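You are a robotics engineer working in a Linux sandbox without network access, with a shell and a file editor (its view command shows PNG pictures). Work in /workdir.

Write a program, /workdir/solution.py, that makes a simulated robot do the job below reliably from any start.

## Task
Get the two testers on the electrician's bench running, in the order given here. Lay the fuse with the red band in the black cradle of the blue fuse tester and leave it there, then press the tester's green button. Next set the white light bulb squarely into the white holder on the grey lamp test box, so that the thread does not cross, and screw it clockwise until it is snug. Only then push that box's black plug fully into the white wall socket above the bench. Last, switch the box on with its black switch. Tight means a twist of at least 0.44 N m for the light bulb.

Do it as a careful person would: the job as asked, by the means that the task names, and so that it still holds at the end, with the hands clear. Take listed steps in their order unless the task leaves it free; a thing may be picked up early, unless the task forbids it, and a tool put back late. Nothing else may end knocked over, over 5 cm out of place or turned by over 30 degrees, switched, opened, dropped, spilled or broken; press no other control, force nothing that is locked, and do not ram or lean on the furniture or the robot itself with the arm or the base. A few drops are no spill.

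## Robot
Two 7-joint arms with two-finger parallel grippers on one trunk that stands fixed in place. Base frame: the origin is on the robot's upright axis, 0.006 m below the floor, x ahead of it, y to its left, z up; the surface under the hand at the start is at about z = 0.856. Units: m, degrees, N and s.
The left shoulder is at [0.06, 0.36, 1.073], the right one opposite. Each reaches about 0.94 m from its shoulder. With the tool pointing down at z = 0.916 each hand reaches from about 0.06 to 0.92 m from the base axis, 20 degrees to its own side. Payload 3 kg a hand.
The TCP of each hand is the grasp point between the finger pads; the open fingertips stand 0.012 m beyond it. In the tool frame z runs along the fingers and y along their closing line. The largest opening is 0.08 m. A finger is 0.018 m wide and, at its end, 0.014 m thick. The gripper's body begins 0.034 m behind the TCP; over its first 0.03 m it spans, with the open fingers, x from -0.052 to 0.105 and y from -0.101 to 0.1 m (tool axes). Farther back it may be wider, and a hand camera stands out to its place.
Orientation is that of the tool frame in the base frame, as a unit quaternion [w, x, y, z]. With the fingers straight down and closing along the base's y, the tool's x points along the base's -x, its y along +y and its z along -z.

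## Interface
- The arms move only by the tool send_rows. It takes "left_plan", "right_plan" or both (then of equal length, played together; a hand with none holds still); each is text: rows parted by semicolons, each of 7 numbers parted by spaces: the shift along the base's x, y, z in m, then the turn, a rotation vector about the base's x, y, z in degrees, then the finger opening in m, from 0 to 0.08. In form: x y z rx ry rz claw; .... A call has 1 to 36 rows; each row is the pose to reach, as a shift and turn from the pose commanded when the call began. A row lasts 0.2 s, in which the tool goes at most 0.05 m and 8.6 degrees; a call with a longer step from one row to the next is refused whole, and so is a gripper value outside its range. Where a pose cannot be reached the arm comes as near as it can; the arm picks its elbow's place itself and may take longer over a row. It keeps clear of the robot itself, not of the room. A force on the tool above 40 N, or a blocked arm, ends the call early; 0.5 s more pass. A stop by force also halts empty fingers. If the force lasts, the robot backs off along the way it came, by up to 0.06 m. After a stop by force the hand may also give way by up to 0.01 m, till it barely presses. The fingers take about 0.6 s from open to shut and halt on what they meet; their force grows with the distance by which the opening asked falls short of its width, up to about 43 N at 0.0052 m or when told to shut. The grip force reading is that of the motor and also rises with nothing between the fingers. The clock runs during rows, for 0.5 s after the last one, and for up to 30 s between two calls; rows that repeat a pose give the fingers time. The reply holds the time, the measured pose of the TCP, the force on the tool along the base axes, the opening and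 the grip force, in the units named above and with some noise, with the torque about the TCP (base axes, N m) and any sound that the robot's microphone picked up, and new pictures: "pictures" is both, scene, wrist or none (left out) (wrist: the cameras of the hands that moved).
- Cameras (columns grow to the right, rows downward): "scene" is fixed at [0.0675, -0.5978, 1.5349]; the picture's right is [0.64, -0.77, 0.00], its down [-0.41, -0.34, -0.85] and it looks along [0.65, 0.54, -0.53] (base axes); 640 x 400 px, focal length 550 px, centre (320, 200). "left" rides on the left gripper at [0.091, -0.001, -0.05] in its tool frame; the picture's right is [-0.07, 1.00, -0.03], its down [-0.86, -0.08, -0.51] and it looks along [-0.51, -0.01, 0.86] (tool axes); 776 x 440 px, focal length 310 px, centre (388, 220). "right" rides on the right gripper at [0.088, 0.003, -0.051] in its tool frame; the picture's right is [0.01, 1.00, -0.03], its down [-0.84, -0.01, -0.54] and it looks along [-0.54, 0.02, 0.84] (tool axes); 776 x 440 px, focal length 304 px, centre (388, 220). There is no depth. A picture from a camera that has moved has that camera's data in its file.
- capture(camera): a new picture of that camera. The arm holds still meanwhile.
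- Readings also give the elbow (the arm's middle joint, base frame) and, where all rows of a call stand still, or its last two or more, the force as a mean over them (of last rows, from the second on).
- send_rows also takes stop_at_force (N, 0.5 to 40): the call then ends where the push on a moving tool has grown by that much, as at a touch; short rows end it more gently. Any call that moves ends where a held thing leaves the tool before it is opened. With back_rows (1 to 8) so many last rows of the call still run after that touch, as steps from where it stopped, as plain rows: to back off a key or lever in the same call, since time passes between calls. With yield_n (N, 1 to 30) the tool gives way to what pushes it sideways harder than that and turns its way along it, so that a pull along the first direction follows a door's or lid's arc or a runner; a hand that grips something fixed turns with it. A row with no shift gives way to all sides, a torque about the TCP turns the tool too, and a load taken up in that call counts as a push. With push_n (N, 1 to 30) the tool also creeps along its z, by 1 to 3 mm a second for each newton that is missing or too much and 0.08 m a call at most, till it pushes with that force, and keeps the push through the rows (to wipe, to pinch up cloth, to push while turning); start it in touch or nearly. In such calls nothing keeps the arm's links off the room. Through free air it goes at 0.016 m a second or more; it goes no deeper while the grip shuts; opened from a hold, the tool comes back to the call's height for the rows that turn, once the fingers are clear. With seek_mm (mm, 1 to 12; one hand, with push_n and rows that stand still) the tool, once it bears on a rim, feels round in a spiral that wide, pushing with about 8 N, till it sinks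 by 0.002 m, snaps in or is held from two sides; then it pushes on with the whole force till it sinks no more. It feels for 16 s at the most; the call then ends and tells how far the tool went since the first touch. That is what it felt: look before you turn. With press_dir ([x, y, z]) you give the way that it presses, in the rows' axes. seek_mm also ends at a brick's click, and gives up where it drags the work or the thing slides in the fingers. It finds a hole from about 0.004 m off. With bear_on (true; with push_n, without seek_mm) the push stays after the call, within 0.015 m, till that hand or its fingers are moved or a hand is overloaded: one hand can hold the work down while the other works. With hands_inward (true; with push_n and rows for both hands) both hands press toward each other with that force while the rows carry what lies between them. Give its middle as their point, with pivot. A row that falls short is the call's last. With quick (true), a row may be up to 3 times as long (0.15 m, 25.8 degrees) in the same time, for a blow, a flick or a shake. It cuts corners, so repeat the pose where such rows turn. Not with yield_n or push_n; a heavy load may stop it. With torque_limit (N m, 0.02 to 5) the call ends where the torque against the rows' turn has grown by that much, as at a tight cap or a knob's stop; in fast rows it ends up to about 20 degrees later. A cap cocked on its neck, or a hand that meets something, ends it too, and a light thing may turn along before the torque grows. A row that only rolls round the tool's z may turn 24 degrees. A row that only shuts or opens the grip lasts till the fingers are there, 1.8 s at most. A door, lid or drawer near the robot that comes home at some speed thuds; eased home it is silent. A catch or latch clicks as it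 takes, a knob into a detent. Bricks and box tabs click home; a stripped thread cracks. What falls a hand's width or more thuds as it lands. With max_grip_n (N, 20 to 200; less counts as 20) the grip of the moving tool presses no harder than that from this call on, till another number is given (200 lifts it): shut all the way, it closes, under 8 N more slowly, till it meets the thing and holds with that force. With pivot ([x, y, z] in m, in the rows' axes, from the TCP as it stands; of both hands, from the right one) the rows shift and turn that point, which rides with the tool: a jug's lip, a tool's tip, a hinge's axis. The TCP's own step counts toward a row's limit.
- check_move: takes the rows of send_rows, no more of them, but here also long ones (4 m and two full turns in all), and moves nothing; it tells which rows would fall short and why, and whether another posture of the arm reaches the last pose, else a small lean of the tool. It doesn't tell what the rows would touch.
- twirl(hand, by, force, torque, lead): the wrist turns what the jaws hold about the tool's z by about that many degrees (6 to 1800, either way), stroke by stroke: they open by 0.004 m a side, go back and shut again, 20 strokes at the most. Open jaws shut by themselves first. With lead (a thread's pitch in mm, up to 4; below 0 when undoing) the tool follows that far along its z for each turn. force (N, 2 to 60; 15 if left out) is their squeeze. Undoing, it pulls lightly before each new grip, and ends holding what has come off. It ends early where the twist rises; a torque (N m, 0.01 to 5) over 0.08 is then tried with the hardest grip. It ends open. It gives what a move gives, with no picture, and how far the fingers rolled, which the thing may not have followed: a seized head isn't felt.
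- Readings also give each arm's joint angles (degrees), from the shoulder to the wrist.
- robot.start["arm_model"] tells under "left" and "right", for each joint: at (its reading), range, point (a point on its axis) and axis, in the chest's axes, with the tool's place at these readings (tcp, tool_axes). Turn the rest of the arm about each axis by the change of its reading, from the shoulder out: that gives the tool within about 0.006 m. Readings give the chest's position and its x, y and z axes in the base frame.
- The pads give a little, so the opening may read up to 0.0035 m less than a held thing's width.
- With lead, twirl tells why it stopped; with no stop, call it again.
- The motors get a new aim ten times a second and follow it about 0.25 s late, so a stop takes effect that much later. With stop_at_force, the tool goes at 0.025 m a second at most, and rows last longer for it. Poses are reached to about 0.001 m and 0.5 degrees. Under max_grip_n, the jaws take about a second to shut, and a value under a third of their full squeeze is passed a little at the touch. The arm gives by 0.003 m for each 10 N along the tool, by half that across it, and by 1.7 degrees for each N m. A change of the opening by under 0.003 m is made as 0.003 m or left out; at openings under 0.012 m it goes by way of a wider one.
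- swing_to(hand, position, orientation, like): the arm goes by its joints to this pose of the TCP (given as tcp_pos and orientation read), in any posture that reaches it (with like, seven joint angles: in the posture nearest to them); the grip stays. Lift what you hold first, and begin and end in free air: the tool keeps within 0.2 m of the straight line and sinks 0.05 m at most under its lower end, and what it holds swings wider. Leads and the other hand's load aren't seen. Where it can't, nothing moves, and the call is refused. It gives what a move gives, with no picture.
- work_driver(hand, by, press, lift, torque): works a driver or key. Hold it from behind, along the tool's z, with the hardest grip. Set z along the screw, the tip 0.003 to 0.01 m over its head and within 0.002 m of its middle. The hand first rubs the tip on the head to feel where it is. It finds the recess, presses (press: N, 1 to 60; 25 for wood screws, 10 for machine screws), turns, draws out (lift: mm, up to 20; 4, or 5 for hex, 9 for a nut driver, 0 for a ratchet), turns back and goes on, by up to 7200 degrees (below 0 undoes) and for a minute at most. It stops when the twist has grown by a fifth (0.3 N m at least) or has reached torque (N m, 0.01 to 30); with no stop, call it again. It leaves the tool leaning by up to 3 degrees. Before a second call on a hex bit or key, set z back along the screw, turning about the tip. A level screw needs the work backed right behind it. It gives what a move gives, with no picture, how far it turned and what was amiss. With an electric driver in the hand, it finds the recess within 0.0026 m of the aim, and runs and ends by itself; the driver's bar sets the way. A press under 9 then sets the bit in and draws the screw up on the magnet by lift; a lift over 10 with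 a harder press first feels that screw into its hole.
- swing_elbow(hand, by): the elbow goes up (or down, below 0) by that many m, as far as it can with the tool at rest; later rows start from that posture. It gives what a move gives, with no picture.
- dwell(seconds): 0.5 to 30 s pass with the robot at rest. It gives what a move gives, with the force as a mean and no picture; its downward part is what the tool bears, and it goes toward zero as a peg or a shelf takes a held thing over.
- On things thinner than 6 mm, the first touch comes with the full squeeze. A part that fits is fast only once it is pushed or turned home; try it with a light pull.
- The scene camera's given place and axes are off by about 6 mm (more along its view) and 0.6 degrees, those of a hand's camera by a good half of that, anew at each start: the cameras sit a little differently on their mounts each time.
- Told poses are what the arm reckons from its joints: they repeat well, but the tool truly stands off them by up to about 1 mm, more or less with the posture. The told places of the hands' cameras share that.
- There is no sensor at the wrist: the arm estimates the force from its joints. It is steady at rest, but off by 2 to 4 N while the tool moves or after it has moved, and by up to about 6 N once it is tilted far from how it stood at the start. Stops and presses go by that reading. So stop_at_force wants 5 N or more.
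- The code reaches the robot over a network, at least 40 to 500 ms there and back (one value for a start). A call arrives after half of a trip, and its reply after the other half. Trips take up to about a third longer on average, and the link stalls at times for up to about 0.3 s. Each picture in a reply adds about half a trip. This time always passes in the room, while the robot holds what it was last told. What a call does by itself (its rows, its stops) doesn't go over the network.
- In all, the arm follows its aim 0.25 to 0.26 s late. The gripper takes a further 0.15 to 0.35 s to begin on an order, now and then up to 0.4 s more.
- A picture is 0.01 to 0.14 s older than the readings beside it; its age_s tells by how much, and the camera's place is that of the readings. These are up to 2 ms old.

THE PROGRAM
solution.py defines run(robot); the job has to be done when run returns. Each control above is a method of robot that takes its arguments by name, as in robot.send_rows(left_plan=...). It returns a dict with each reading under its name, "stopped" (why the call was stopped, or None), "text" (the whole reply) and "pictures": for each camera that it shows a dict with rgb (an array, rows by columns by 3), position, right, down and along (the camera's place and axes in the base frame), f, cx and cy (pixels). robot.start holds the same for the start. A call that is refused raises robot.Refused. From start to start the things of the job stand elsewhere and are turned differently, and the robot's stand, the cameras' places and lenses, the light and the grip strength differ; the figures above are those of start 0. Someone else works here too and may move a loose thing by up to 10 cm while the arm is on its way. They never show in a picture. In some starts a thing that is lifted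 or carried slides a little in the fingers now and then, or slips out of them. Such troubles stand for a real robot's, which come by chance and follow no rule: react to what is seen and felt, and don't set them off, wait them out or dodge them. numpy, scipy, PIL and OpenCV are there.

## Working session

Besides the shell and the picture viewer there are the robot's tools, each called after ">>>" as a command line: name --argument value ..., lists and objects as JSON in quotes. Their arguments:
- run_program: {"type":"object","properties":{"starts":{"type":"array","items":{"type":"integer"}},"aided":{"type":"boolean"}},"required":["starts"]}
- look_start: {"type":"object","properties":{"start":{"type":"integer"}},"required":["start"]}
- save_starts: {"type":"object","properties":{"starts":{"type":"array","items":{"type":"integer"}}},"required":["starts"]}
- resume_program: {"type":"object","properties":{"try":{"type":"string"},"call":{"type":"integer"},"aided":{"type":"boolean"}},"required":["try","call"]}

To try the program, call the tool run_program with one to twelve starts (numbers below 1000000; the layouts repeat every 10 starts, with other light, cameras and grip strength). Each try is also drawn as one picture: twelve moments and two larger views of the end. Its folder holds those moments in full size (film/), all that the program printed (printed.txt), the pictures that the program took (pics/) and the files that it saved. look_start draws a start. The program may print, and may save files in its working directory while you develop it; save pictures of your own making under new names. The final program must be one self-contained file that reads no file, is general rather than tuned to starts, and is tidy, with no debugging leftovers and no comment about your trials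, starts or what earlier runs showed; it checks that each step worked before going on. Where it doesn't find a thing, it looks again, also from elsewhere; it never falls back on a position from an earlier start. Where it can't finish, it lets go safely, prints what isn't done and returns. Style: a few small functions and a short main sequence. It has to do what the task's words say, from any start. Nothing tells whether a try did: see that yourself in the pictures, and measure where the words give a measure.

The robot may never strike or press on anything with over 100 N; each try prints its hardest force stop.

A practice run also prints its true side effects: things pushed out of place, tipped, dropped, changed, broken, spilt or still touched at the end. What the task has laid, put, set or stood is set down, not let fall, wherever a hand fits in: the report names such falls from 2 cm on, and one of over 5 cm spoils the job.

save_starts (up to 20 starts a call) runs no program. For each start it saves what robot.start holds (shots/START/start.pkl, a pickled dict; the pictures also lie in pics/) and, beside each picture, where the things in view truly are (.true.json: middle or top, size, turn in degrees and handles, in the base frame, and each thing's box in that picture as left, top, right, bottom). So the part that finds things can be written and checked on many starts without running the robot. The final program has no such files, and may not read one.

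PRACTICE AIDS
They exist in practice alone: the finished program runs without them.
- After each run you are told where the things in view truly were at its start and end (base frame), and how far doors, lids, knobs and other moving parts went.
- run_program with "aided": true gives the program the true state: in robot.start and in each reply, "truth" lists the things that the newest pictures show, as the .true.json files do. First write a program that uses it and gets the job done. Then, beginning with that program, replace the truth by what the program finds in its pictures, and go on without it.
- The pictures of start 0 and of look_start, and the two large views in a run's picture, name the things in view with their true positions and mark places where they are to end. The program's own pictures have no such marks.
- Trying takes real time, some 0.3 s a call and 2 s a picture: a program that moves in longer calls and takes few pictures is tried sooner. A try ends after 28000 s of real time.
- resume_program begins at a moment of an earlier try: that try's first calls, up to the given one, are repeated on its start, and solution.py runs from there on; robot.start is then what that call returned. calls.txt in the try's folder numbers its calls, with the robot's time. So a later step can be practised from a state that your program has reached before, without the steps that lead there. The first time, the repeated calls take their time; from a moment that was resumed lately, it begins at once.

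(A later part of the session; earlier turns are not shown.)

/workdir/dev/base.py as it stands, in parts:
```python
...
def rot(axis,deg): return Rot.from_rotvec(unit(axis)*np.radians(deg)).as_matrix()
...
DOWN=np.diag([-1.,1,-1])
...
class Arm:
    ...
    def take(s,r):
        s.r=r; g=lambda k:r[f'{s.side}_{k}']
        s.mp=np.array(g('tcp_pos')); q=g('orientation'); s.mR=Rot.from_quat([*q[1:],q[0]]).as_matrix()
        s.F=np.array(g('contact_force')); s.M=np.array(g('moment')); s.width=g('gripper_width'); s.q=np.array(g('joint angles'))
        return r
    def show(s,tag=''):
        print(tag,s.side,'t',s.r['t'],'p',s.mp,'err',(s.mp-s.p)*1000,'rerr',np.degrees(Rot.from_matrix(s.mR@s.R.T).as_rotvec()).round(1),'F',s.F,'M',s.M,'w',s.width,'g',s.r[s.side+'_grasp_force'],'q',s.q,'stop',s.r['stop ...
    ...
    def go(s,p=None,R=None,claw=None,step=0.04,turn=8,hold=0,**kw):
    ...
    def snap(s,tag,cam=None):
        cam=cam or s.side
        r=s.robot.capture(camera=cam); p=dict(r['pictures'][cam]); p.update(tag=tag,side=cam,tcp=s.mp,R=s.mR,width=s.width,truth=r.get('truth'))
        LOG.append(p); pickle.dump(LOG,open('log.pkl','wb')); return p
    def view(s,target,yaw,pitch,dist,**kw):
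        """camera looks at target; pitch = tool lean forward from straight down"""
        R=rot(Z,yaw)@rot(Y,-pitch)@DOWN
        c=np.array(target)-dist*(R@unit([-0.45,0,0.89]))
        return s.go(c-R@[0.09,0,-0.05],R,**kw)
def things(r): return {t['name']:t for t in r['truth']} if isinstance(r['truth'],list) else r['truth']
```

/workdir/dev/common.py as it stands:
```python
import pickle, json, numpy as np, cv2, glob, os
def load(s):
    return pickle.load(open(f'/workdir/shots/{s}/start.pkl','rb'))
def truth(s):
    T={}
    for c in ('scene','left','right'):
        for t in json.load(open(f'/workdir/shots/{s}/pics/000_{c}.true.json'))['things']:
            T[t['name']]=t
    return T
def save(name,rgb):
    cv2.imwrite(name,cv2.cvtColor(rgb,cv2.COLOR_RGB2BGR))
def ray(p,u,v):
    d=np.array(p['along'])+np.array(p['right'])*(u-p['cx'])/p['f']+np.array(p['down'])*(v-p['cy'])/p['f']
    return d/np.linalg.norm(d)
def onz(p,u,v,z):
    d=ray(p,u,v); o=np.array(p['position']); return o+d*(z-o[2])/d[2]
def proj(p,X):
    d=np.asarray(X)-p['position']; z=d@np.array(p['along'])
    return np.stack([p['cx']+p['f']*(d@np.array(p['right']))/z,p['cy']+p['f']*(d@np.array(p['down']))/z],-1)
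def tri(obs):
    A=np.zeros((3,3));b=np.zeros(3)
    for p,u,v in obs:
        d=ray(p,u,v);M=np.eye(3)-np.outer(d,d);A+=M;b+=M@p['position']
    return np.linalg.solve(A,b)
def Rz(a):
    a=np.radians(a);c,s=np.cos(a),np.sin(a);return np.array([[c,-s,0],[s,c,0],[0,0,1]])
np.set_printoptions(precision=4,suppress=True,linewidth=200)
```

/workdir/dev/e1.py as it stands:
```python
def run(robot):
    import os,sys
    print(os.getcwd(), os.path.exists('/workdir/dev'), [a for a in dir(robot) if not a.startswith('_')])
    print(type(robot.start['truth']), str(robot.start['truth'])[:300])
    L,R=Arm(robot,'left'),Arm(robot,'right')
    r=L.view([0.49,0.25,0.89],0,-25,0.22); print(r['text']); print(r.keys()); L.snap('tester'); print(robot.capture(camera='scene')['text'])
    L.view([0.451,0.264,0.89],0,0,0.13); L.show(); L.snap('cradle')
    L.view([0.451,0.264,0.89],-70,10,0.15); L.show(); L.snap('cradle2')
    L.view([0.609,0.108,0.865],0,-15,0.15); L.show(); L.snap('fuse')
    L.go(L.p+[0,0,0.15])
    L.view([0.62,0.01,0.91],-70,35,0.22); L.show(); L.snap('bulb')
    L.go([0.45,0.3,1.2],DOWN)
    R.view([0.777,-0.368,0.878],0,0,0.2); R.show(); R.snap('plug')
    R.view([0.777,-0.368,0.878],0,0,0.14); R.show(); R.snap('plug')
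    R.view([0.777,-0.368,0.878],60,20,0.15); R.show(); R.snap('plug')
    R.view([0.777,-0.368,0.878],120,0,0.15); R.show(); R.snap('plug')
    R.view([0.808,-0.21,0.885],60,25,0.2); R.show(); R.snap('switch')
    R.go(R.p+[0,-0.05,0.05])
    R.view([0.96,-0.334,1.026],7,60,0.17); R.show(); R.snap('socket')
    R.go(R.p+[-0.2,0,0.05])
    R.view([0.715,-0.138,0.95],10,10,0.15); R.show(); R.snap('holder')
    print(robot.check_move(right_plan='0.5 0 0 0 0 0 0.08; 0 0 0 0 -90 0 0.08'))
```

>>> run_program --starts '[0]' --aided true

```text
start 0: the program ran to its end; ended at 38 s after 30 calls; force stops 0; side effects: none; picture: runs/004_start0/film.png
truly, at the start (base frame, m): red fuse middle [0.609, 0.108, 0.865], turned 1.0 degrees; fuse cradle top [0.451, 0.264, 0.898], turned -84.0 degrees; fuse test button middle [0.54, 0.228, 0.902], slid to -0.0 (shut 0.0, open 0.004); lamp test box middle [0.749, -0.134, 0.904], turned 7.0 degrees; lamp test box plug middle [0.777, -0.368, 0.878], turned 152.0 degrees; lamp test box socket middle [0.96, -0.334, 1.026], turned -83.0 degrees; lamp test switch middle [0.808, -0.21, 0.885], turned to -0.0 degrees (shut 0.0, open 50.0); caps drawer middle [0.811, 0.152, 1.313], slid to 0.0251 (shut 0.0, open 0.128); buttons drawer middle [0.798, 0.251, 1.248], slid to 0.0253 (shut 0.0, open 0.128); couplers drawer middle [0.835, 0.155, 1.248], slid to 0.0 (shut 0.0, open 0.128); spares drawer middle [0.848, 0.056, 1.313], slid to -0.0 (shut 0.0, open 0.128); bushes drawer middle [0.848, 0.056, 1.248], slid to 0.0 (shut 0.0, open 0.128); tails drawer middle [0.823, 0.254, 1.313], slid to 0.0 (shut 0.0, open 0.128); markers drawer middle [0.872, -0.143, 1.248], slid to -0.0 (shut 0.0, open 0.128); lock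 rings drawer middle [0.86, -0.044, 1.248], slid to 0.0 (shut 0.0, open 0.128); labels drawer middle [0.811, 0.353, 1.248], slid to -0.0 (shut 0.0, open 0.128)
truly, at the end (base frame, m): red fuse middle [0.609, 0.108, 0.865], turned 1.0 degrees; fuse test button middle [0.54, 0.228, 0.902], slid to -0.0 (shut 0.0, open 0.004); lamp test box middle [0.749, -0.134, 0.904], turned 7.0 degrees; lamp test box plug middle [0.777, -0.368, 0.878], turned 152.0 degrees; lamp test box socket middle [0.96, -0.334, 1.026], turned -83.0 degrees; lamp test switch middle [0.808, -0.21, 0.885], turned to -0.0 degrees (shut 0.0, open 50.0); light bulb middle [0.645, 0.028, 0.91], turned 4.0 degrees; lamp test box cord middle [0.863, -0.2, 0.87]; markers drawer middle [0.872, -0.143, 1.248], slid to -0.0 (shut 0.0, open 0.128); single back box middle [0.514, -0.126, 0.874], turned -79.0 degrees; lock rings drawer middle [0.86, -0.044, 1.248], slid to 0.0 (shut 0.0, open 0.128); double socket plate middle [0.561, -0.279, 0.87], turned -86.0 degrees; markers packet middle [0.904, -0.13, 1.246], turned -87.0 degrees; double socket plate middle [0.559, -0.278, 0.861], turned -89.0 degrees; lock rings packet middle [0.872, -0.028, 1.246], turned -78.0 degrees; single back box middle [0.505, -0.02, 0.874], turned -81.0 degrees
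truly, parts that move: fuse test button slides from 0 (shut) to 4 (open) mm: -0 at the start, -0 to -0 on the way, -0 at the end; lamp test switch turns from 0 (shut) to 50 (open) degrees: -0 at the start, -0 to -0 on the way, -0 at the end; caps drawer slides from 0 (shut) to 128 (open) mm: 25.1 at the start, 25.1 to 25.1 on the way, 25.1 at the end; buttons drawer slides from 0 (shut) to 128 (open) mm: 25.3 at the start, 25.3 to 25.3 on the way, 25.3 at the end; couplers drawer slides from 0 (shut) to 128 (open) mm: 0 at the start, 0 to 0 on the way, -0 at the end; spares drawer slides from 0 (shut) to 128 (open) mm: -0 at the start, -0 to -0 on the way, -0 at the end; bushes drawer slides from 0 (shut) to 128 (open) mm: 0 at the start, 0 to 0 on the way, 0 at the end; tails drawer slides from 0 (shut) to 128 (open) mm: 0 at the start, 0 to 0 on the way, 0 at the end
'yaw': 1.0, 'tilt': 0, 'foot_top_z': [0.856, 0.874]}, {'name': 'fuse cradle', 'top': [0.451, 0.264, 0.898], 'size': [0.058, 0.034], 'yaw': -84.0}, {'name': 'fuse test button', 'centre': [0.54, 0.228, 0.902], 'handles': [[0.54, 0.228, 0.906]], 'moves': 'slides', 'axis': [0.0, 0.0, -1.0], 'now': -0.0, 'shut_open': [0.0, 0.004]}, {'name': 'lamp test box', 'centre': [0.749, -0.134, 0.904], 'size': [0.2, 0.14, 0.095], 'yaw': 7.0, 'tilt': 0, 'foot_top_z': [0.856, 0.951]}, {'name': 'lamp test box plug', 'centre': [0.777, -0.368, 0.878], 'size': [0.036, 0.04, 0.043], 'yaw': 152.0, 'tilt': 1, 'foot_top_z': [0.856, 0.899]}, {'name': 'lamp test box socket', 'centre': [0.96, -0.334, 1.026], 'size': [0.084, 0.084, 0.022], 'yaw': -83.0, 'tilt': 90, 'foot_top_z': [0.984, 1.068]}, {'name': 'lamp test switch', 'centre': [0.808, -0.21, 0.885], 'handles': [[0.808, -0.216, 0.883]], 'moves': 'turns', 'axis': [-0.99, -0.11, 0.0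], 'pivot': [0.806, -0.198, 0.891], 'now': -0.0, 'shut_open': [0.0, 50.0]}, {'name': 'light bulb', 'centre': [0.645, 0.028, 0.91], 'size': [0.058, 0.058, 0.107], 'yaw': 4.0, 'tilt': 0, 'foot_top_z': [0.856, 0.963]}, {'name': 'lamp test box cord', 'centre': [0.863, -0.2, 0.87], 'corners': [[0.843, -0.083, 0.876], [0.792, -0.341, 0.888], [0.792, -0.341, 0.888], [0.899, -0.104, 0.859]], 'top_z': 0.888}, {'name': 'markers drawer', 'centre': [0.872, -0.143, 1.248], 'handles': [[0.781, -0.154, 1.246]], 'moves': 'slides', 'axis': [-0.99, -0.12, 0.0], 'now': -0.0, 'shut_open': [0.0, 0.128]}, {'name': 'single back box', 'centre': [0.514, -0.126, 0.874], 'size': [0.072, 0.072, 0.035], 'yaw': -79.0, 'tilt': 0, 'foot_top_z': [0.856, 0.891]}, {'name': 'lock rings drawer', 'centre': [0.86, -0.044, 1.248], 'handles': [[0.769, -0.055, 1.246]], 'moves': 'slides', 'axis': [-0.99, -0.12, 0.0], 'now': 0.0, 'shut_open': [0.0, 0.128]}, {'name': 'double socket plate', 'centre': [0.561, -0.279, 0.87], 'size': [0.146, 0.086, 0.009], 'yaw': -86.0, 'tilt': 0, 'foot_top_z': [0.865, 0.874]}, {'name': 'double socket plate', 'centre': [0.559, -0.278, 0.861], 'size': [0.146, 0.086, 0.009], 'yaw': -89.0, 'tilt': 0, 'foot_top_z': [0.856, 0.865]}, {'name': 'single back box', 'centre': [0.505, -0.02, 0.874], 'size': [0.072, 0.072, 0.035], 'yaw': -81.0, 'tilt': 0, 'foot_top_z': [0.856, 0.891]}, {'name': 'bushes drawer', 'centre': [0.848, 0.056, 1.248], 'handles': [[0.757, 0.045, 1.246]], 'moves': 'slides', 'axis': [-0.99, -0.12, 0.0], 'now': 0.0, 'shut_open': [0.0, 0.128]}], 'pictures': {}}
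```

```bash
cd /workdir; ls runs/004_start0 runs/004_start0/pics; cut -c1-700 runs/004_start0/printed.txt; head -5 runs/004_start0/calls.txt | cut -c1-300
cat > dev/mont.py <<'E'
import sys; sys.path.insert(0,'/workdir/dev')
from common import *
def lastrun(s=None):
    return sorted(glob.glob('/workdir/runs/*_start%s'%('*' if s is None else s)),key=lambda p:int(os.path.basename(p).split('_')[0]))[-1]
def grid(ims,cols):
    h=max(i.shape[0] for i in ims); w=max(i.shape[1] for i in ims)
    out=np.zeros((h*((len(ims)+cols-1)//cols),w*cols,3),np.uint8)
    for k,i in enumerate(ims): out[k//cols*h:k//cols*h+i.shape[0],k%cols*w:k%cols*w+i.shape[1]]=i
    return out
if __name__=='__main__':
    run=glob.glob('/workdir/runs/%s*'%sys.argv[1])[0]
    L=pickle.load(open(run+'/log.pkl','rb'))
    idx=[int(a) for a in sys.argv[2:]] or range(len(L))
    ims=[]
    for i in idx:
        im=L[i]['rgb']; im=(im[::-1,::-1] if L[i]['side']!='scene' else im).copy()
        cv2.putText(im,f"{i} {L[i]['tag']}",(5,im.shape[0]-8),0,0.6,(255,255,0),1); ims.append(im)
    save('/tmp/m.png',grid(ims,2))
E
python3 dev/mont.py 004 0 1 2 3 4 11; cp /tmp/m.png /tmp/m1.png;  python3 dev/mont.py 004 5 6 7 8 9 10
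```

```text
runs/004_start0:
calls.txt
film
film.png
log.pkl
pics
printed.txt
solution.py

runs/004_start0/pics:
000_left.json
000_left.png
000_right.json
000_right.png
000_scene.json
000_scene.png
002_left.json
002_left.png
003_scene.json
003_scene.png
005_left.json
005_left.png
007_left.json
007_left.png
010_left.json
010_left.png
013_left.json
013_left.png
017_right.json
017_right.png
019_right.json
019_right.png
022_right.json
022_right.png
024_right.json
024_right.png
027_right.json
027_right.png
030_right.json
030_right.png
034_right.json
034_right.png
/workdir/runs/004_start0 True ['Refused', 'start']
<class 'list'> [{'name': 'red fuse', 'centre': [0.609, 0.108, 0.865], 'size': [0.05, 0.018, 0.018], 'yaw': 1.0, 'tilt': 0, 'foot_top_z': [0.856, 0.874]}, {'name': 'fuse cradle', 'top': [0.451, 0.264, 0.898], 'size': [0.058, 0.034], 'yaw': -84.0}, {'name': 'fuse test button', 'centre': [0.54, 0.228, 0.902], 'handle
t: 2.4
left_tcp_pos: [0.5436, 0.2504, 1.0267]
left_orientation: [-0.216, 0.001, 0.976, 0.0]
left_contact_force: [-2.9, -1.1, 2.1]
left_moment: [-0.1, -0.21, 0.36]
left_gripper_width: 0.08
left_grasp_force: 0.1
left_joint angles: [17.2, 8.6, -6.6, 111.7, 5.4, 84.4, 8.6]
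left_elbow: [0.1849, 0.3309, 1.3731]
right_tcp_pos: [0.5199, -0.3049, 1.3213]
right_orientation: [0.001, 0.0, 1.0, 0.0]
right_contact_force: [-0.6, 0.0, -0.1]
right_moment: [0.14, 0.02, -0.01]
right_gripper_width: 0.08
right_grasp_force: 0.2
right_joint angles: [1.1, -14.0, 4.8, 96.9, 1.1, 96.9, 5.8]
right_elbow: [0.0631, -0.3531, 1.4]
left joints allow a turn about the tool's z of: [220.0, -110.0]
chest position: [-0.0003, -0.0003, 1.073]
chest axes: [[1.0, 0.0, 0.0003], [0.0, 1.0, 0.0002], [-0.0003, -0.0002, 1.0]]
dict_keys(['stopped', 'text', 't', 'left_tcp_pos', 'left_orientation', 'left_contact_force', 'left_moment', 'left_gripper_width', 'left_grasp_force', 'left_joint angles', 'left_elbow', 'right_tcp_pos', 'right_orientation', 'right_contact_force', 'right_moment', 'right_gripper_width', 'right_grasp_force', 'right_joint angles', 'right_elbow', "left joints allow a turn about the tool's z of", 'chest position', 'chest axes', 'truth', 'pictures'])
taken
 left t 4.3 p [0.4823 0.2645 0.956 ] err [-0.0414  0.5    -0.0137] rerr [ 0.1 -0.   0.1] F [ 0.  -0.6  1.2] M [ 0.03  0.15 -0.01] w 0.08 g 0.1 q [ 17.8  -9.4  -5.1 148.2  -1.5  41.1  14. ] stop None
 left t 7.0 p [0.4528 0.2565 0.9763] err [-0.7362 -0.5317 -0.1632] rerr [-0.1 -0.  -0.1] F [-0.7 -0.4  1.3] M [-0.14 -0.08  0.24] w 0.08 g 0.1 q [ 29.2 -19.4 -17.3 155.8   4.7  37.4 -61.2] stop None
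 left t 10.0 p [0.6521 0.1079 0.9402] err [-0.1616 -0.1    -0.0283] rerr [ 0.3  0.1 -0. ] F [-2.2  1.1  1.8] M [-0.19 -0.1   0.07] w 0.08 g 0.0 q [ 32.9  33.2 -13.9  89.4  13.1  73.   14.8] stop None
 left t 14.2 p [0.5886 0.096  1.024 ] err [-0.0969 -0.0045 -0.5511] rerr [ 0.3 -0.3  0.2] F [-0.8  0.7  0.7] M [-0.23  0.13  0.09] w 0.08 g 0.0 q [ 24.3   3.   -0.5 128.8  49.8  32.2 -85.4] stop None
 right t 20.0 p [ 0.7774 -0.3682  1.0065] err [ 0.644  -0.2     0.0174] rerr [ 0.1 -0.1  0.1] F [-0.3  0.   0.3] M [ 0.09 -0.02 -0.19] w 0.08 g 0.0 q [-1.9 33.8  1.6 79.6 -0.9 66.6 -0.3] stop None
 right t 21.3 p [ 0.8043 -0.3683  0.9537] err [ 0.4708 -0.3     0.7622] rerr [ 0.1 -0.1 -0. ] F [0.3 0.6 0.2] M [-0.01  0.04  0.06] w 0.08 g 0.1 q [-1.7 42.4  1.5 73.  -1.  64.6 -0.2] stop None
 right t 23.8 p [ 0.7734 -0.3743  0.9643] err [ 0.2557  0.3782 -0.1373] rerr [-0.  -0.2  0.2] F [-1.  -1.3 -1.3] M [ 0.38 -0.17 -0.05] w 0.08 g 0.2 q [-22.6  32.7  21.7  94.2   9.1  46.6 -71. ] stop None
 right t 26.3 p [ 0.7656 -0.3495  0.9612] err [-0.2415 -0.8271 -0.6619] rerr [-0.  -0.   0.1] F [ 0.5  0.3 -0.1] M [ 0.07  0.13 -0.05] w 0.08 g 0.1 q [ -17.4   36.    23.3   86.   -15.4   61.1 -110.8] stop None
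 right t 29.0 p [ 0.7809 -0.2578  1.0004] err [ 0.1601 -0.5841 -0.9416] rerr [-0.2  0.4 -0.3] F [-1.6 -1.7 -0.7] M [ 0.23 -0.01 -0.13] w 0.08 g 0.1 q [-16.   31.1  24.8  93.7  11.4  44.1 -62.9] stop None
 right t 32.6 p [ 0.8794 -0.3448  1.0885] err [ 0.2303 -0.8753  0.1332] rerr [ 0.1  0.1 -0.3] F [-2.3 -0.5  2. ] M [ 0.12 -0.18 -0.23] w 0.08 g 0.0 q [ -8.7  34.6  16.9  92.2  31.   -6.7 -39.6] stop None
 right t 37.6 p [ 0.7223 -0.1379  1.0368] err [-0.0028 -1.1877  0.3368] rerr [0.  0.1 0.1] F [-0.9  0.4  0.3] M [-0.01 -0.06 -0.06] w 0.08 g 0.1 q [-116.3  -35.2  124.4   93.6   32.7   58.1  -10. ] stop None
{'stopped': None, 'text': 'right hand would fall short: row 1, 2 (row 1: the arm is stretched; short by 0.368 m and 0.0 degrees; another posture of the arm reaches the last pose)', 'right hand would fall short': 'row 1, 2 (row 1: the arm is stretched; short by 0.368 m and 0.0 degrees; another posture of the arm reaches the last pose)', 'truth': [{'name': 'red fuse', 'centre': [0.609, 0.108, 0.865], 'size': [0.05, 0.018, 0.018], 'yaw': 1.0, 'tilt': 0, 'foot_top_z': [0.856, 0.874]}, {'name': 'fuse cradle', 'top': [0.451, 0.264, 0.898], 'size': [0.058, 0.034], 'yaw': -84.0}, {'name': 'fuse test button', 'centre': [0.54, 0.228, 0.902], 'handles': [[0.54, 0.228, 0.906]], 'moves': 'slides', 'axis'
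1 2.4 s send_rows
2 2.6 s capture
3 2.8 s capture
4 4.3 s send_rows
5 4.5 s capture
```

View /tmp/m1.png

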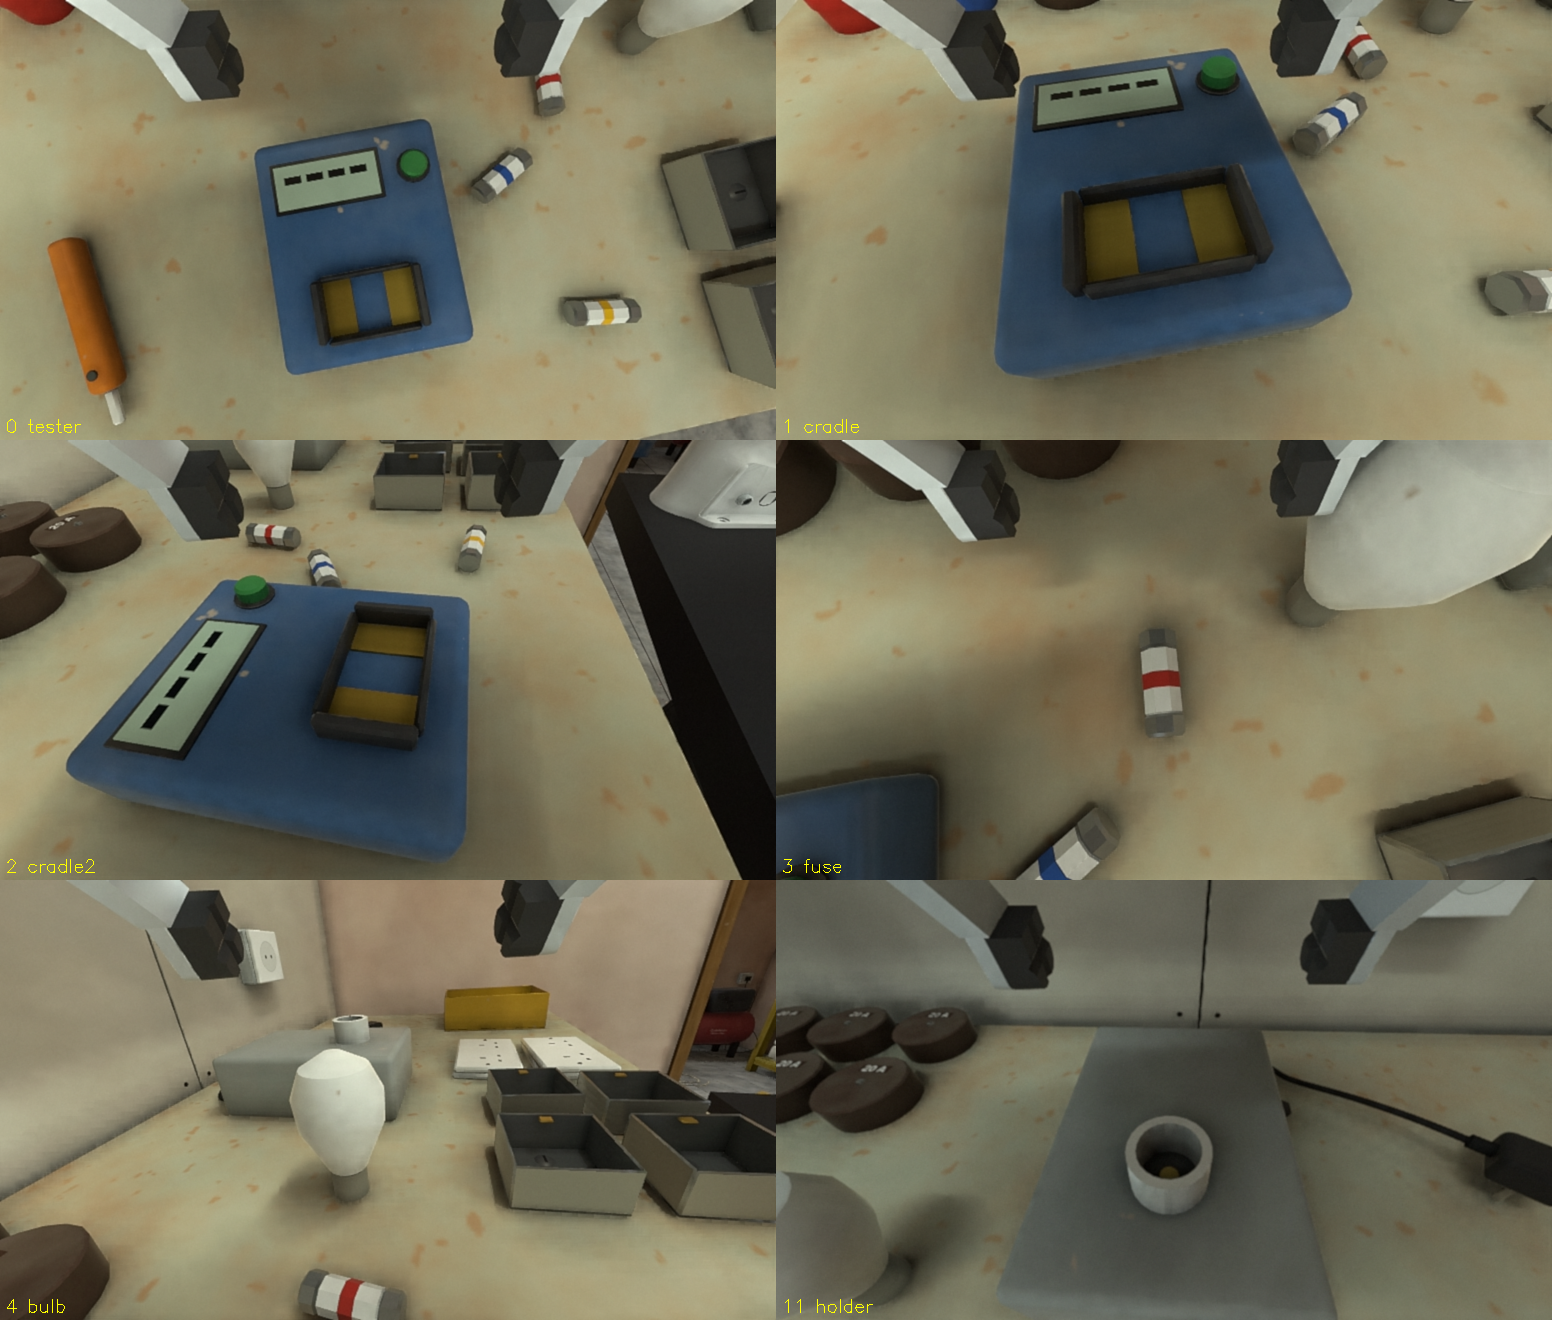

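View /tmp/m.png

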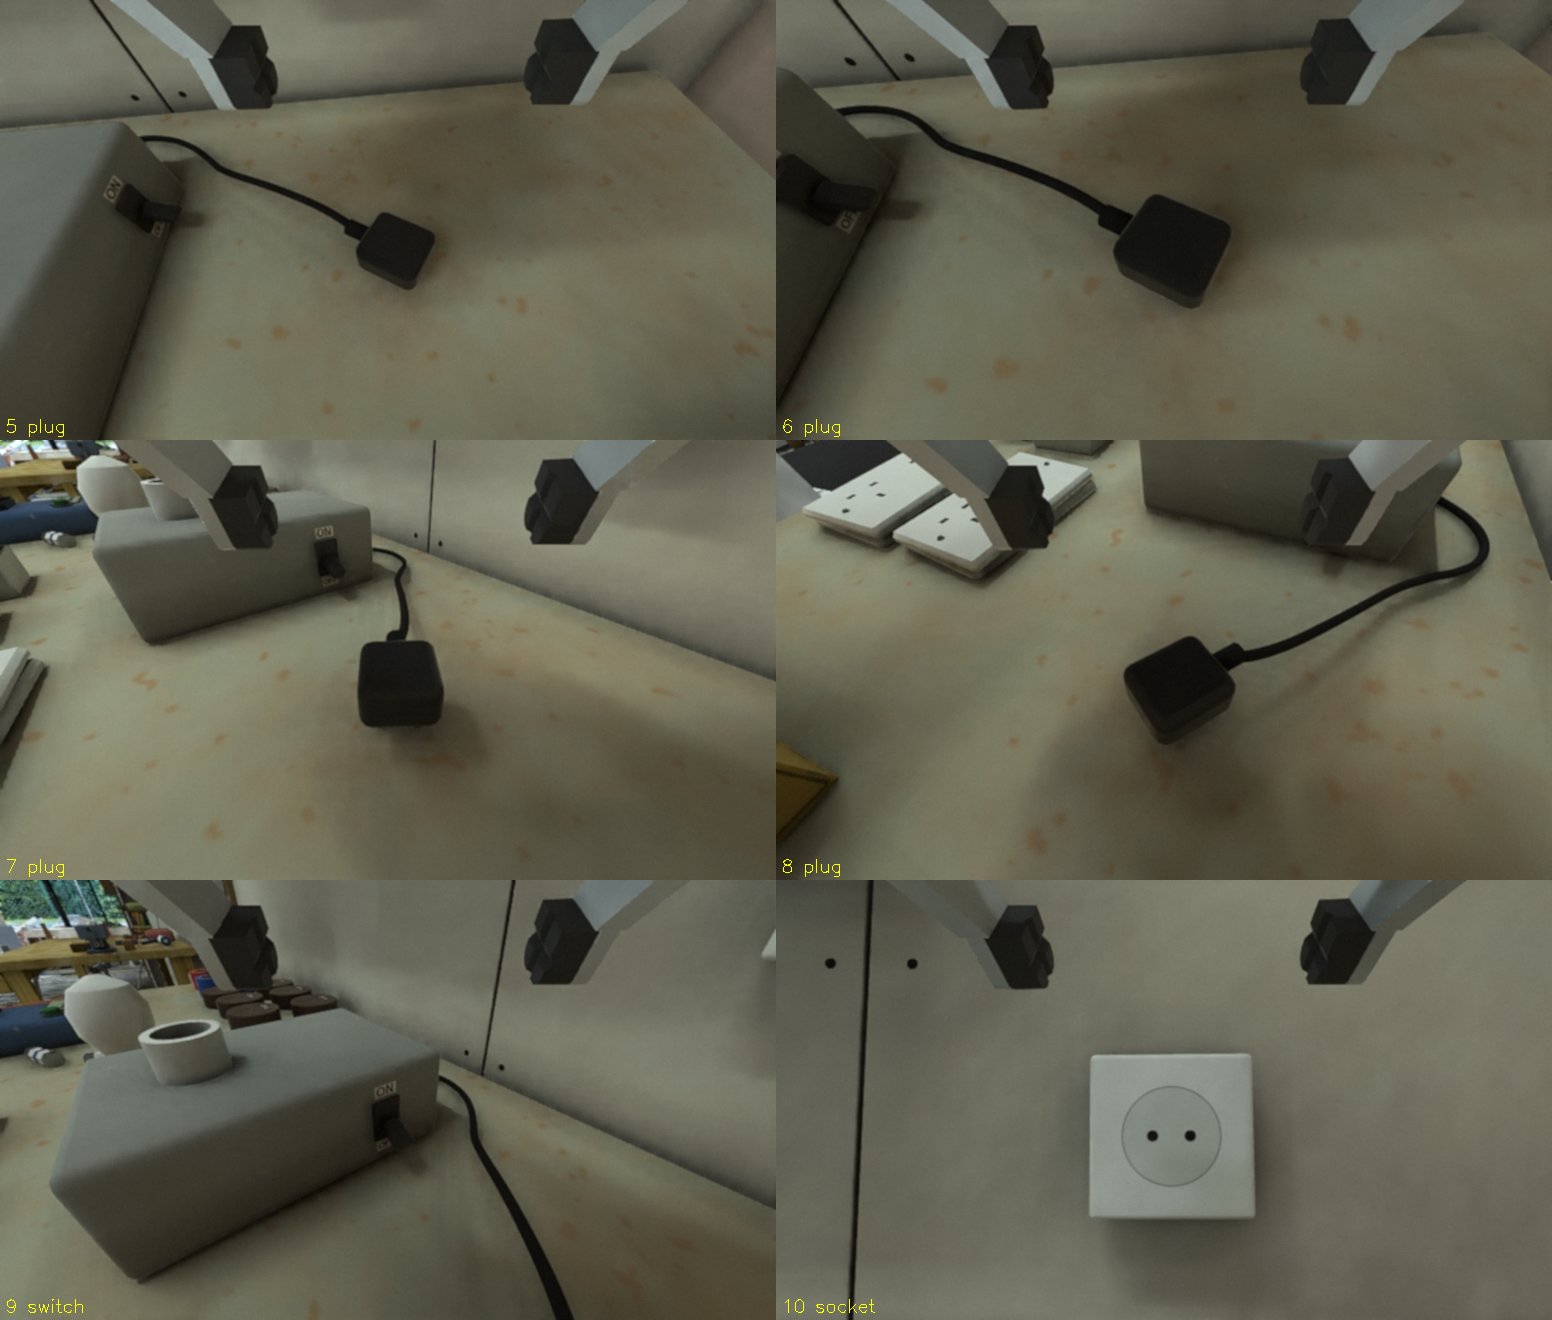

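```bash
cd /workdir/dev; python3 -c "
from mont import *
L=pickle.load(open('/workdir/runs/004_start0/log.pkl','rb'))
def U(i,x,y): return (L[i],775-x%776,439-y%440)
z0=0.856
Rb=Rz(6.6); c=np.array([0.749,-0.134,z0])
h=tri([U(11,1168,1148),U(9,181,1033)]); print('holder',h,(h-c)@Rb)
for x,y in((1125,1150),(1212,1150),(1135,1148),(1202,1148)): print((onz(*U(11,x,y),0.951)-c)@Rb)
print('contact',[(onz(*U(11,1169,1173),z)-c)@Rb for z in (0.926,0.93,0.934)])
print('cradle');Rc=Rz(6); cc=np.array([0.451,0.264,z0])
for a,b in (((1,1083,205),(2,419,697)),):
    pass
print('button',(tri([U(0,414,163),U(1,1219,68),U(2,251,586)])-cc)@Rc)
print('disp corners',[(onz(*U(0,x,y),0.896)-cc)@Rc for x,y in((274,168),(375,152),(382,195),(279,211))])
print('brass',[(onz(*U(1,x,y),0.898)-cc)@Rc for x,y in((1129,198),(1139,273),(1183,189),(1200,263))])
print('wall top',(tri([U(1,1063,193),U(2,313,715)])-cc)@Rc,(tri([U(1,1063,283),U(2,420,728)])-cc)@Rc,(tri([U(1,1241,164),U(2,355,604)])-cc)@Rc)
im=[cv2.resize(L[i]['rgb'][::-1,::-1][y-60:y+60,x-80:x+80],None,fx=4,fy=4,interpolation=cv2.INTER_CUBIC) for i,x,y in((9,390,235),(5,140,205),(6,385,245),(8,410,245))]
im=[(255*(i/255.)**0.5).astype(np.uint8) for i in im]
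d=load(2)['pictures']['scene']['rgb']; im.append(cv2.resize(d[0:160,190:403],(640,480),interpolation=cv2.INTER_CUBIC))
d=load(4)['pictures']['scene']['rgb']; im.append(cv2.resize(d[0:160,270:483],(640,480),interpolation=cv2.INTER_CUBIC))
save('/tmp/m.png',grid(im,3))
"
```

```text
holder [ 0.7062 -0.1381  0.9518] [-0.043   0.0008  0.0958]
[-0.0448  0.021   0.095 ]
[-0.0426 -0.0197  0.095 ]
[-0.0434  0.0164  0.095 ]
[-0.0417 -0.0151  0.095 ]
contact [array([-0.0418,  0.0007,  0.07  ]), array([-0.044 ,  0.0005,  0.074 ]), array([-0.0462,  0.0003,  0.078 ])]
cradle
button [ 0.0842 -0.0449  0.0467]
disp corners [array([0.0984, 0.0511, 0.04  ]), array([ 0.0967, -0.0209,  0.04  ]), array([ 0.0656, -0.0201,  0.04  ]), array([0.0676, 0.0523, 0.04  ])]
brass [array([0.0147, 0.0113, 0.042 ]), array([-0.019 ,  0.0116,  0.042 ]), array([ 0.0148, -0.0119,  0.042 ]), array([-0.0193, -0.0112,  0.042 ])]
wall top [0.0183 0.0361 0.0502] [-0.0215  0.0359  0.0528] [ 0.023  -0.0399  0.0423]
```

View /tmp/m.png

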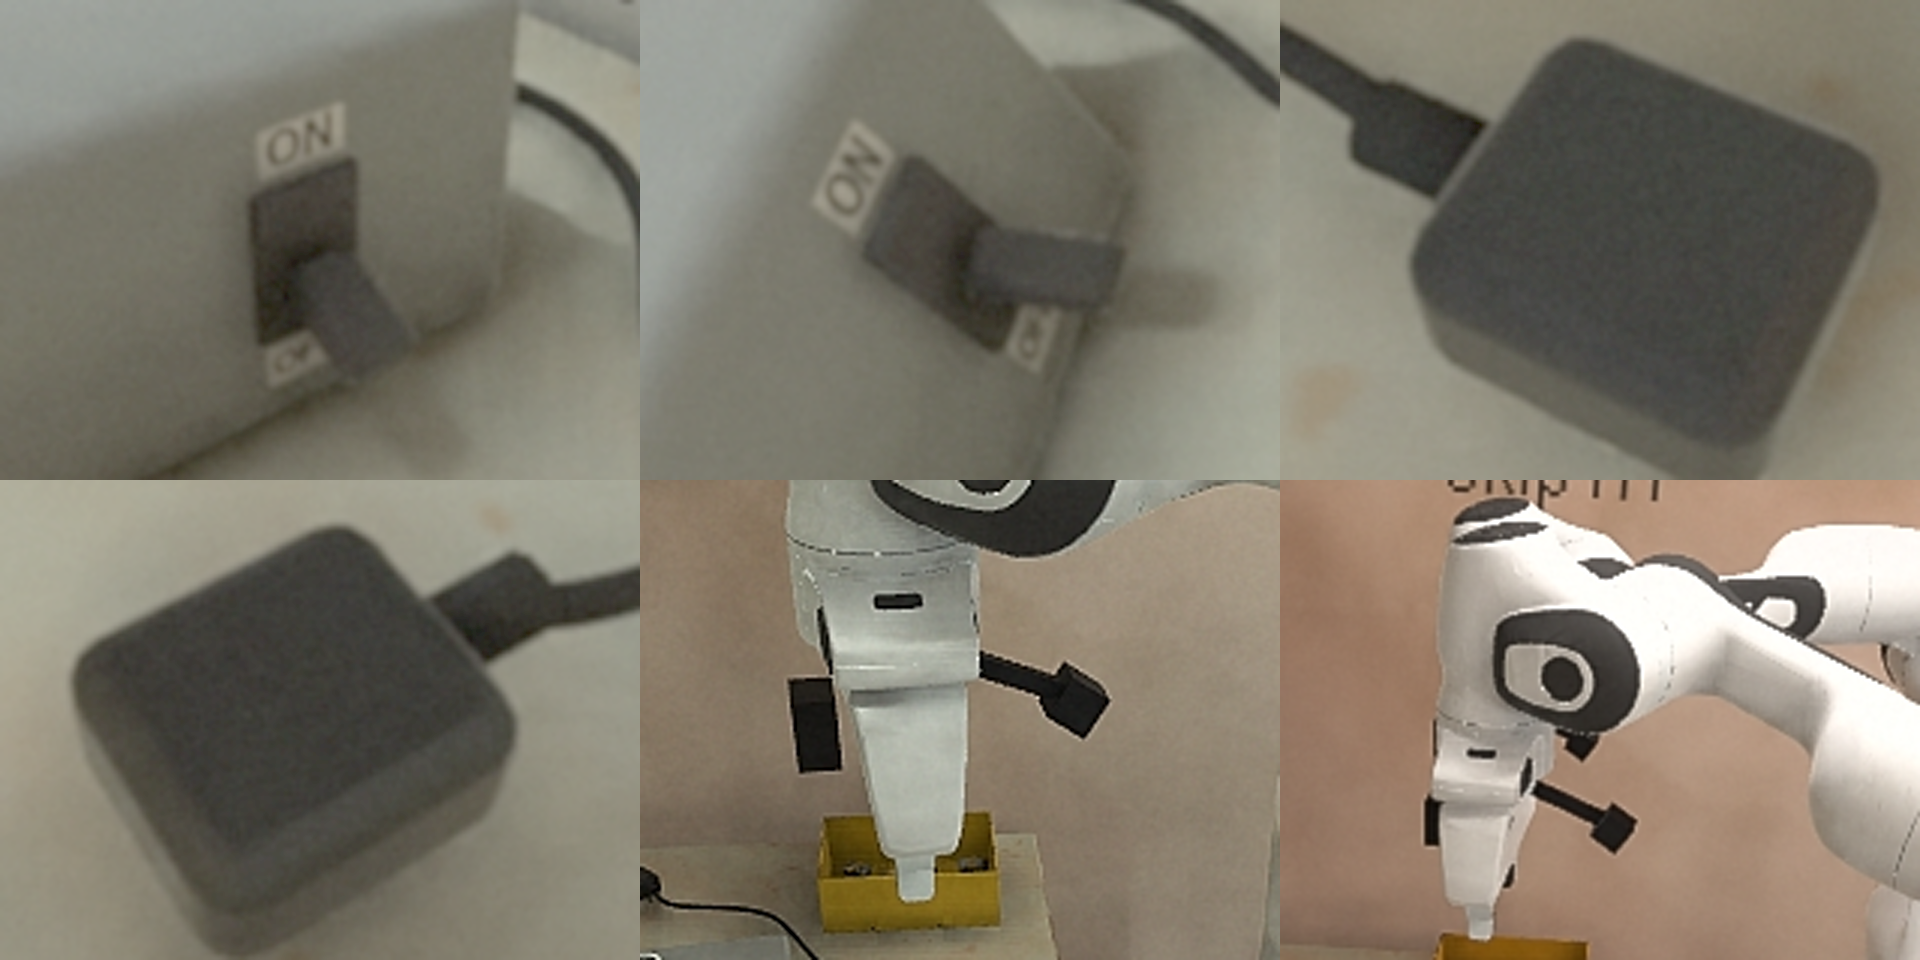

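```bash
cd /workdir; cat >> dev/base.py <<'E'
def tr(robot,arm,names,tag='t'):
    p=arm.snap(tag); T={t['name']:t for t in p['truth']}
    for n in names:
        if n in T: print('   TRUE',n,{k:v for k,v in T[n].items() if k in('centre','yaw','tilt','foot_top_z','now')})
    return T
def lean(yaw,pitch,flip=False):
    return rot(Z,yaw)@rot(Y,-pitch)@DOWN@(rot(Z,180) if flip else np.eye(3))
def extra(r):
    print('   ',{k:v for k,v in r.items() if not k.startswith(('left_','right_','chest')) and k not in('text','truth','pictures') and 'joints allow' not in k})
E
cat > dev/e2.py <<'E'
def run(robot):
    L,R=Arm(robot,'left'),Arm(robot,'right')
    T=things(robot.start); box=T['lamp test box']; z0=box['foot_top_z'][0]
    Rb=rot(Z,box['yaw']); holder=np.array([*box['centre'][:2],z0])+Rb@[-0.044,0,0.095]
    N=['light bulb','lamp test box']
    L.view(holder+[0,0.1,0.02],-60,40,0.28); T=tr(robot,L,N)
    b=np.array([*T['light bulb']['centre'][:2],z0+0.082])
    R.go(b+[0,0,0.1],DOWN); R.go(b,step=0.02); R.show('at bulb')
    R.go(claw=0,hold=2); R.show('shut'); T=tr(robot,L,N); R.snap('held')
    R.go(b+[0,0,0.11],step=0.02); R.show('lift'); T=tr(robot,L,N); R.snap('held')
    R.go(holder+[0,0,0.082+0.01],step=0.02); R.show('over'); T=tr(robot,L,N); R.snap('over')
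    r=R.go(holder+[0,0,0.082-0.025],step=0.002,stop_at_force=6); R.show('in'); extra(r); T=tr(robot,L,N)
    for k in range(8):
        r=R.take(robot.twirl(hand='right',by=180,force=25,torque=0.6,lead=3.6)); R.show('twirl'); extra(r); T=tr(robot,L,N)
        if r['stopped']: break
E
cat dev/base.py dev/e2.py > solution.py
```

```text
(no output)
```

>>> run_program --starts '[5]' --aided true

```text
start 5: the program ran to its end; ended at 21 s after 17 calls; force stops 3, the hardest at 66 N; side effects: none; picture: runs/005_start5/film.png
truly, at the start (base frame, m): red fuse middle [0.367, 0.266, 0.851], turned 153.0 degrees; fuse cradle top [0.466, 0.235, 0.884], turned -95.0 degrees; fuse test button middle [0.547, 0.183, 0.888], slid to -0.0 (shut 0.0, open 0.004); lamp test box middle [0.649, -0.277, 0.89], turned -48.0 degrees; lamp test box plug middle [0.598, -0.545, 0.864], turned 48.0 degrees; lamp test box socket middle [0.835, -0.441, 1.012], turned -94.0 degrees; lamp test switch middle [0.621, -0.369, 0.871], turned to -0.0 degrees (shut 0.0, open 50.0); ties drawer middle [0.773, -0.036, 1.429], slid to 0.0252 (shut 0.0, open 0.128); spares drawer middle [0.798, -0.038, 1.299], slid to -0.0 (shut 0.0, open 0.128); ferrules drawer middle [0.78, 0.064, 1.429], slid to 0.0252 (shut 0.0, open 0.128); saddles drawer middle [0.759, -0.235, 1.299], slid to 0.0252 (shut 0.0, open 0.128); pins drawer middle [0.798, -0.038, 1.364], slid to 0.0 (shut 0.0, open 0.128); caps drawer middle [0.805, 0.062, 1.299], slid to -0.0 (shut 0.0, open 0.128); blanks drawer middle [0.805, 0.062, 1.364], slid to 0.0 (shut 0.0, open 0.128); bushes drawer middle [0.798, -0.038, 1.234], slid to 0.0 (shut 0.0, open 0.128); couplers drawer middle [0.805, 0.062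, 1.234], slid to -0.0 (shut 0.0, open 0.128)
truly, at the end (base frame, m): red fuse middle [0.367, 0.266, 0.851], turned 153.0 degrees; fuse cradle top [0.466, 0.235, 0.884], turned -95.0 degrees; fuse test button middle [0.547, 0.183, 0.888], slid to -0.0 (shut 0.0, open 0.004); lamp test box middle [0.649, -0.277, 0.89], turned -48.0 degrees; lamp test box plug middle [0.598, -0.545, 0.864], turned 48.0 degrees; lamp test box socket middle [0.835, -0.441, 1.012], turned -94.0 degrees; lamp test switch middle [0.621, -0.369, 0.871], turned to -0.0 degrees (shut 0.0, open 50.0); light bulb middle [0.56, -0.044, 0.896], turned -5.0 degrees; blue fuse middle [0.474, 0.034, 0.851], turned -54.0 degrees; double socket plate middle [0.446, -0.323, 0.856], turned -93.0 degrees; single back box middle [0.449, -0.054, 0.86], turned -96.0 degrees; double socket plate middle [0.445, -0.321, 0.847], turned -96.0 degrees; single back box middle [0.449, -0.144, 0.86], turned -96.0 degrees; yellow fuse middle [0.39, 0.062, 0.851], turned -131.0 degrees; junction box middle [0.745, 0.077, 0.856], turned -97.0 degrees; lamp test box cord middle [0.714, -0.463, 0.858]
truly, parts that move: fuse test button slides from 0 (shut) to 4 (open) mm: -0 at the start, -0 to -0 on the way, -0 at the end; lamp test switch turns from 0 (shut) to 50 (open) degrees: -0 at the start, -0 to -0 on the way, -0 at the end; ties drawer slides from 0 (shut) to 128 (open) mm: 25.2 at the start, 25.2 to 25.2 on the way, 25.2 at the end; spares drawer slides from 0 (shut) to 128 (open) mm: -0 at the start, -0 to -0 on the way, -0 at the end; ferrules drawer slides from 0 (shut) to 128 (open) mm: 25.2 at the start, 25.2 to 25.2 on the way, 25.2 at the end; saddles drawer slides from 0 (shut) to 128 (open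) mm: 25.2 at the start, 25.2 to 25.2 on the way, 25.2 at the end; pins drawer slides from 0 (shut) to 128 (open) mm: 0 at the start, 0 to 0 on the way, 0 at the end; caps drawer slides from 0 (shut) to 128 (open) mm: -0 at the start, -0 to -0 on the way, -0 at the end
 p [ 0.5465 -0.0888  1.0761] err [ 1.2 -3.4  0.2] rerr [-0.8 -0.1 -0.2] F [-0.5 -1.6  1.5] M [ 0.14 -0.17 -0.02] w 0.0 g 33.7 q [122.6 -41.2 -82.4 118.1 -39.   66.2  54.8] stop None
   TRUE light bulb {'centre': [0.56, -0.044, 0.896], 'yaw': -5.0, 'tilt': 0, 'foot_top_z': [0.842, 0.949]}
   TRUE lamp test box {'centre': [0.649, -0.277, 0.89], 'yaw': -48.0, 'tilt': 0, 'foot_top_z': [0.842, 0.937]}
lift right t 11.8 p [ 0.5565 -0.0658  1.0608] err [0. 0. 0.] rerr [0. 0. 0.] F [ 0.1 -0.4  2.3] M [ 0.08 -0.01 -0.17] w 0.0 g 0.0 q [126.2 -42.8 -86.6 118.3 -39.3  59.3  53.6] stop stopped in row 4 (right hand): the force on the tool passed its limit at 48 N (the readings are from after the stop) (hand on the other arm); the commanded pose is now the measured one
   TRUE light bulb {'centre': [0.56, -0.044, 0.896], 'yaw': -5.0, 'tilt': 0, 'foot_top_z': [0.842, 0.949]}
   TRUE lamp test box {'centre': [0.649, -0.277, 0.89], 'yaw': -48.0, 'tilt': 0, 'foot_top_z': [0.842, 0.937]}
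over right t 14.5 p [ 0.6205 -0.2467  1.0286] err [ 0.9417 -2.3984 -0.4   ] rerr [-0.7  0.2 -0.2] F [ 1.3 -0.4  1.1] M [0.   0.08 0.03] w 0.0 g 0.0 q [110.2 -49.7 -88.9 117.7 -43.6  63.5  37.2] stop None
   TRUE light bulb {'centre': [0.56, -0.044, 0.896], 'yaw': -5.0, 'tilt': 0, 'foot_top_z': [0.842, 0.949]}
   TRUE lamp test box {'centre': [0.649, -0.277, 0.89], 'yaw': -48.0, 'tilt': 0, 'foot_top_z': [0.842, 0.937]}
in right t 18.9 p [ 0.6208 -0.2467  0.9935] err [ 1.2417 -2.3984 -0.5   ] rerr [-0.8  0.1 -0.3] F [ 1.4 -3.   2.8] M [0.31 0.38 0.14] w 0.0 g 0.0 q [111.8 -50.2 -93.2 119.5 -45.9  59.5  37.7] stop None
    {'stopped': None, 't': 18.9, 'stops so far': '3, the hardest at 66 N'}
   TRUE light bulb {'centre': [0.56, -0.044, 0.896], 'yaw': -5.0, 'tilt': 0, 'foot_top_z': [0.842, 0.949]}
   TRUE lamp test box {'centre': [0.649, -0.277, 0.89], 'yaw': -48.0, 'tilt': 0, 'foot_top_z': [0.842, 0.937]}
twirl right t 21.1 p [ 0.6208 -0.2468  0.9936] err [ 1.2417 -2.4984 -0.4   ] rerr [-0.8  0.1 -0.3] F [ 1.4 -3.   2.8] M [0.33 0.36 0.14] w 0.0 g 0.0 q [111.8 -50.2 -93.1 119.5 -45.9  59.5  37.7] stop the jaws are shut, and hold nothing
    {'stopped': 'the jaws are shut, and hold nothing', 't': 21.1, 'stops so far': '3, the hardest at 66 N', 'fingers rolled': 0.0, 'strokes': 0}
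   TRUE light bulb {'centre': [0.56, -0.044, 0.896], 'yaw': -5.0, 'tilt': 0, 'foot_top_z': [0.842, 0.949]}
   TRUE lamp test box {'centre': [0.649, -0.277, 0.89], 'yaw': -48.0, 'tilt': 0, 'foot_top_z': [0.842, 0.937]}
```

```bash
cd /workdir; cat >> dev/base.py <<'E'
import builtins
def print(*a):
    with open('log.txt','a') as f: builtins.print(*a,file=f)
E
sed -i 's/L.view(holder+\[0,0.1,0.02\],-60,40,0.28)/L.go([0.5,0.2,1.05],lean(-70,40))/' dev/e2.py
cat dev/base.py dev/e2.py > solution.py
```

```text
(no output)
```

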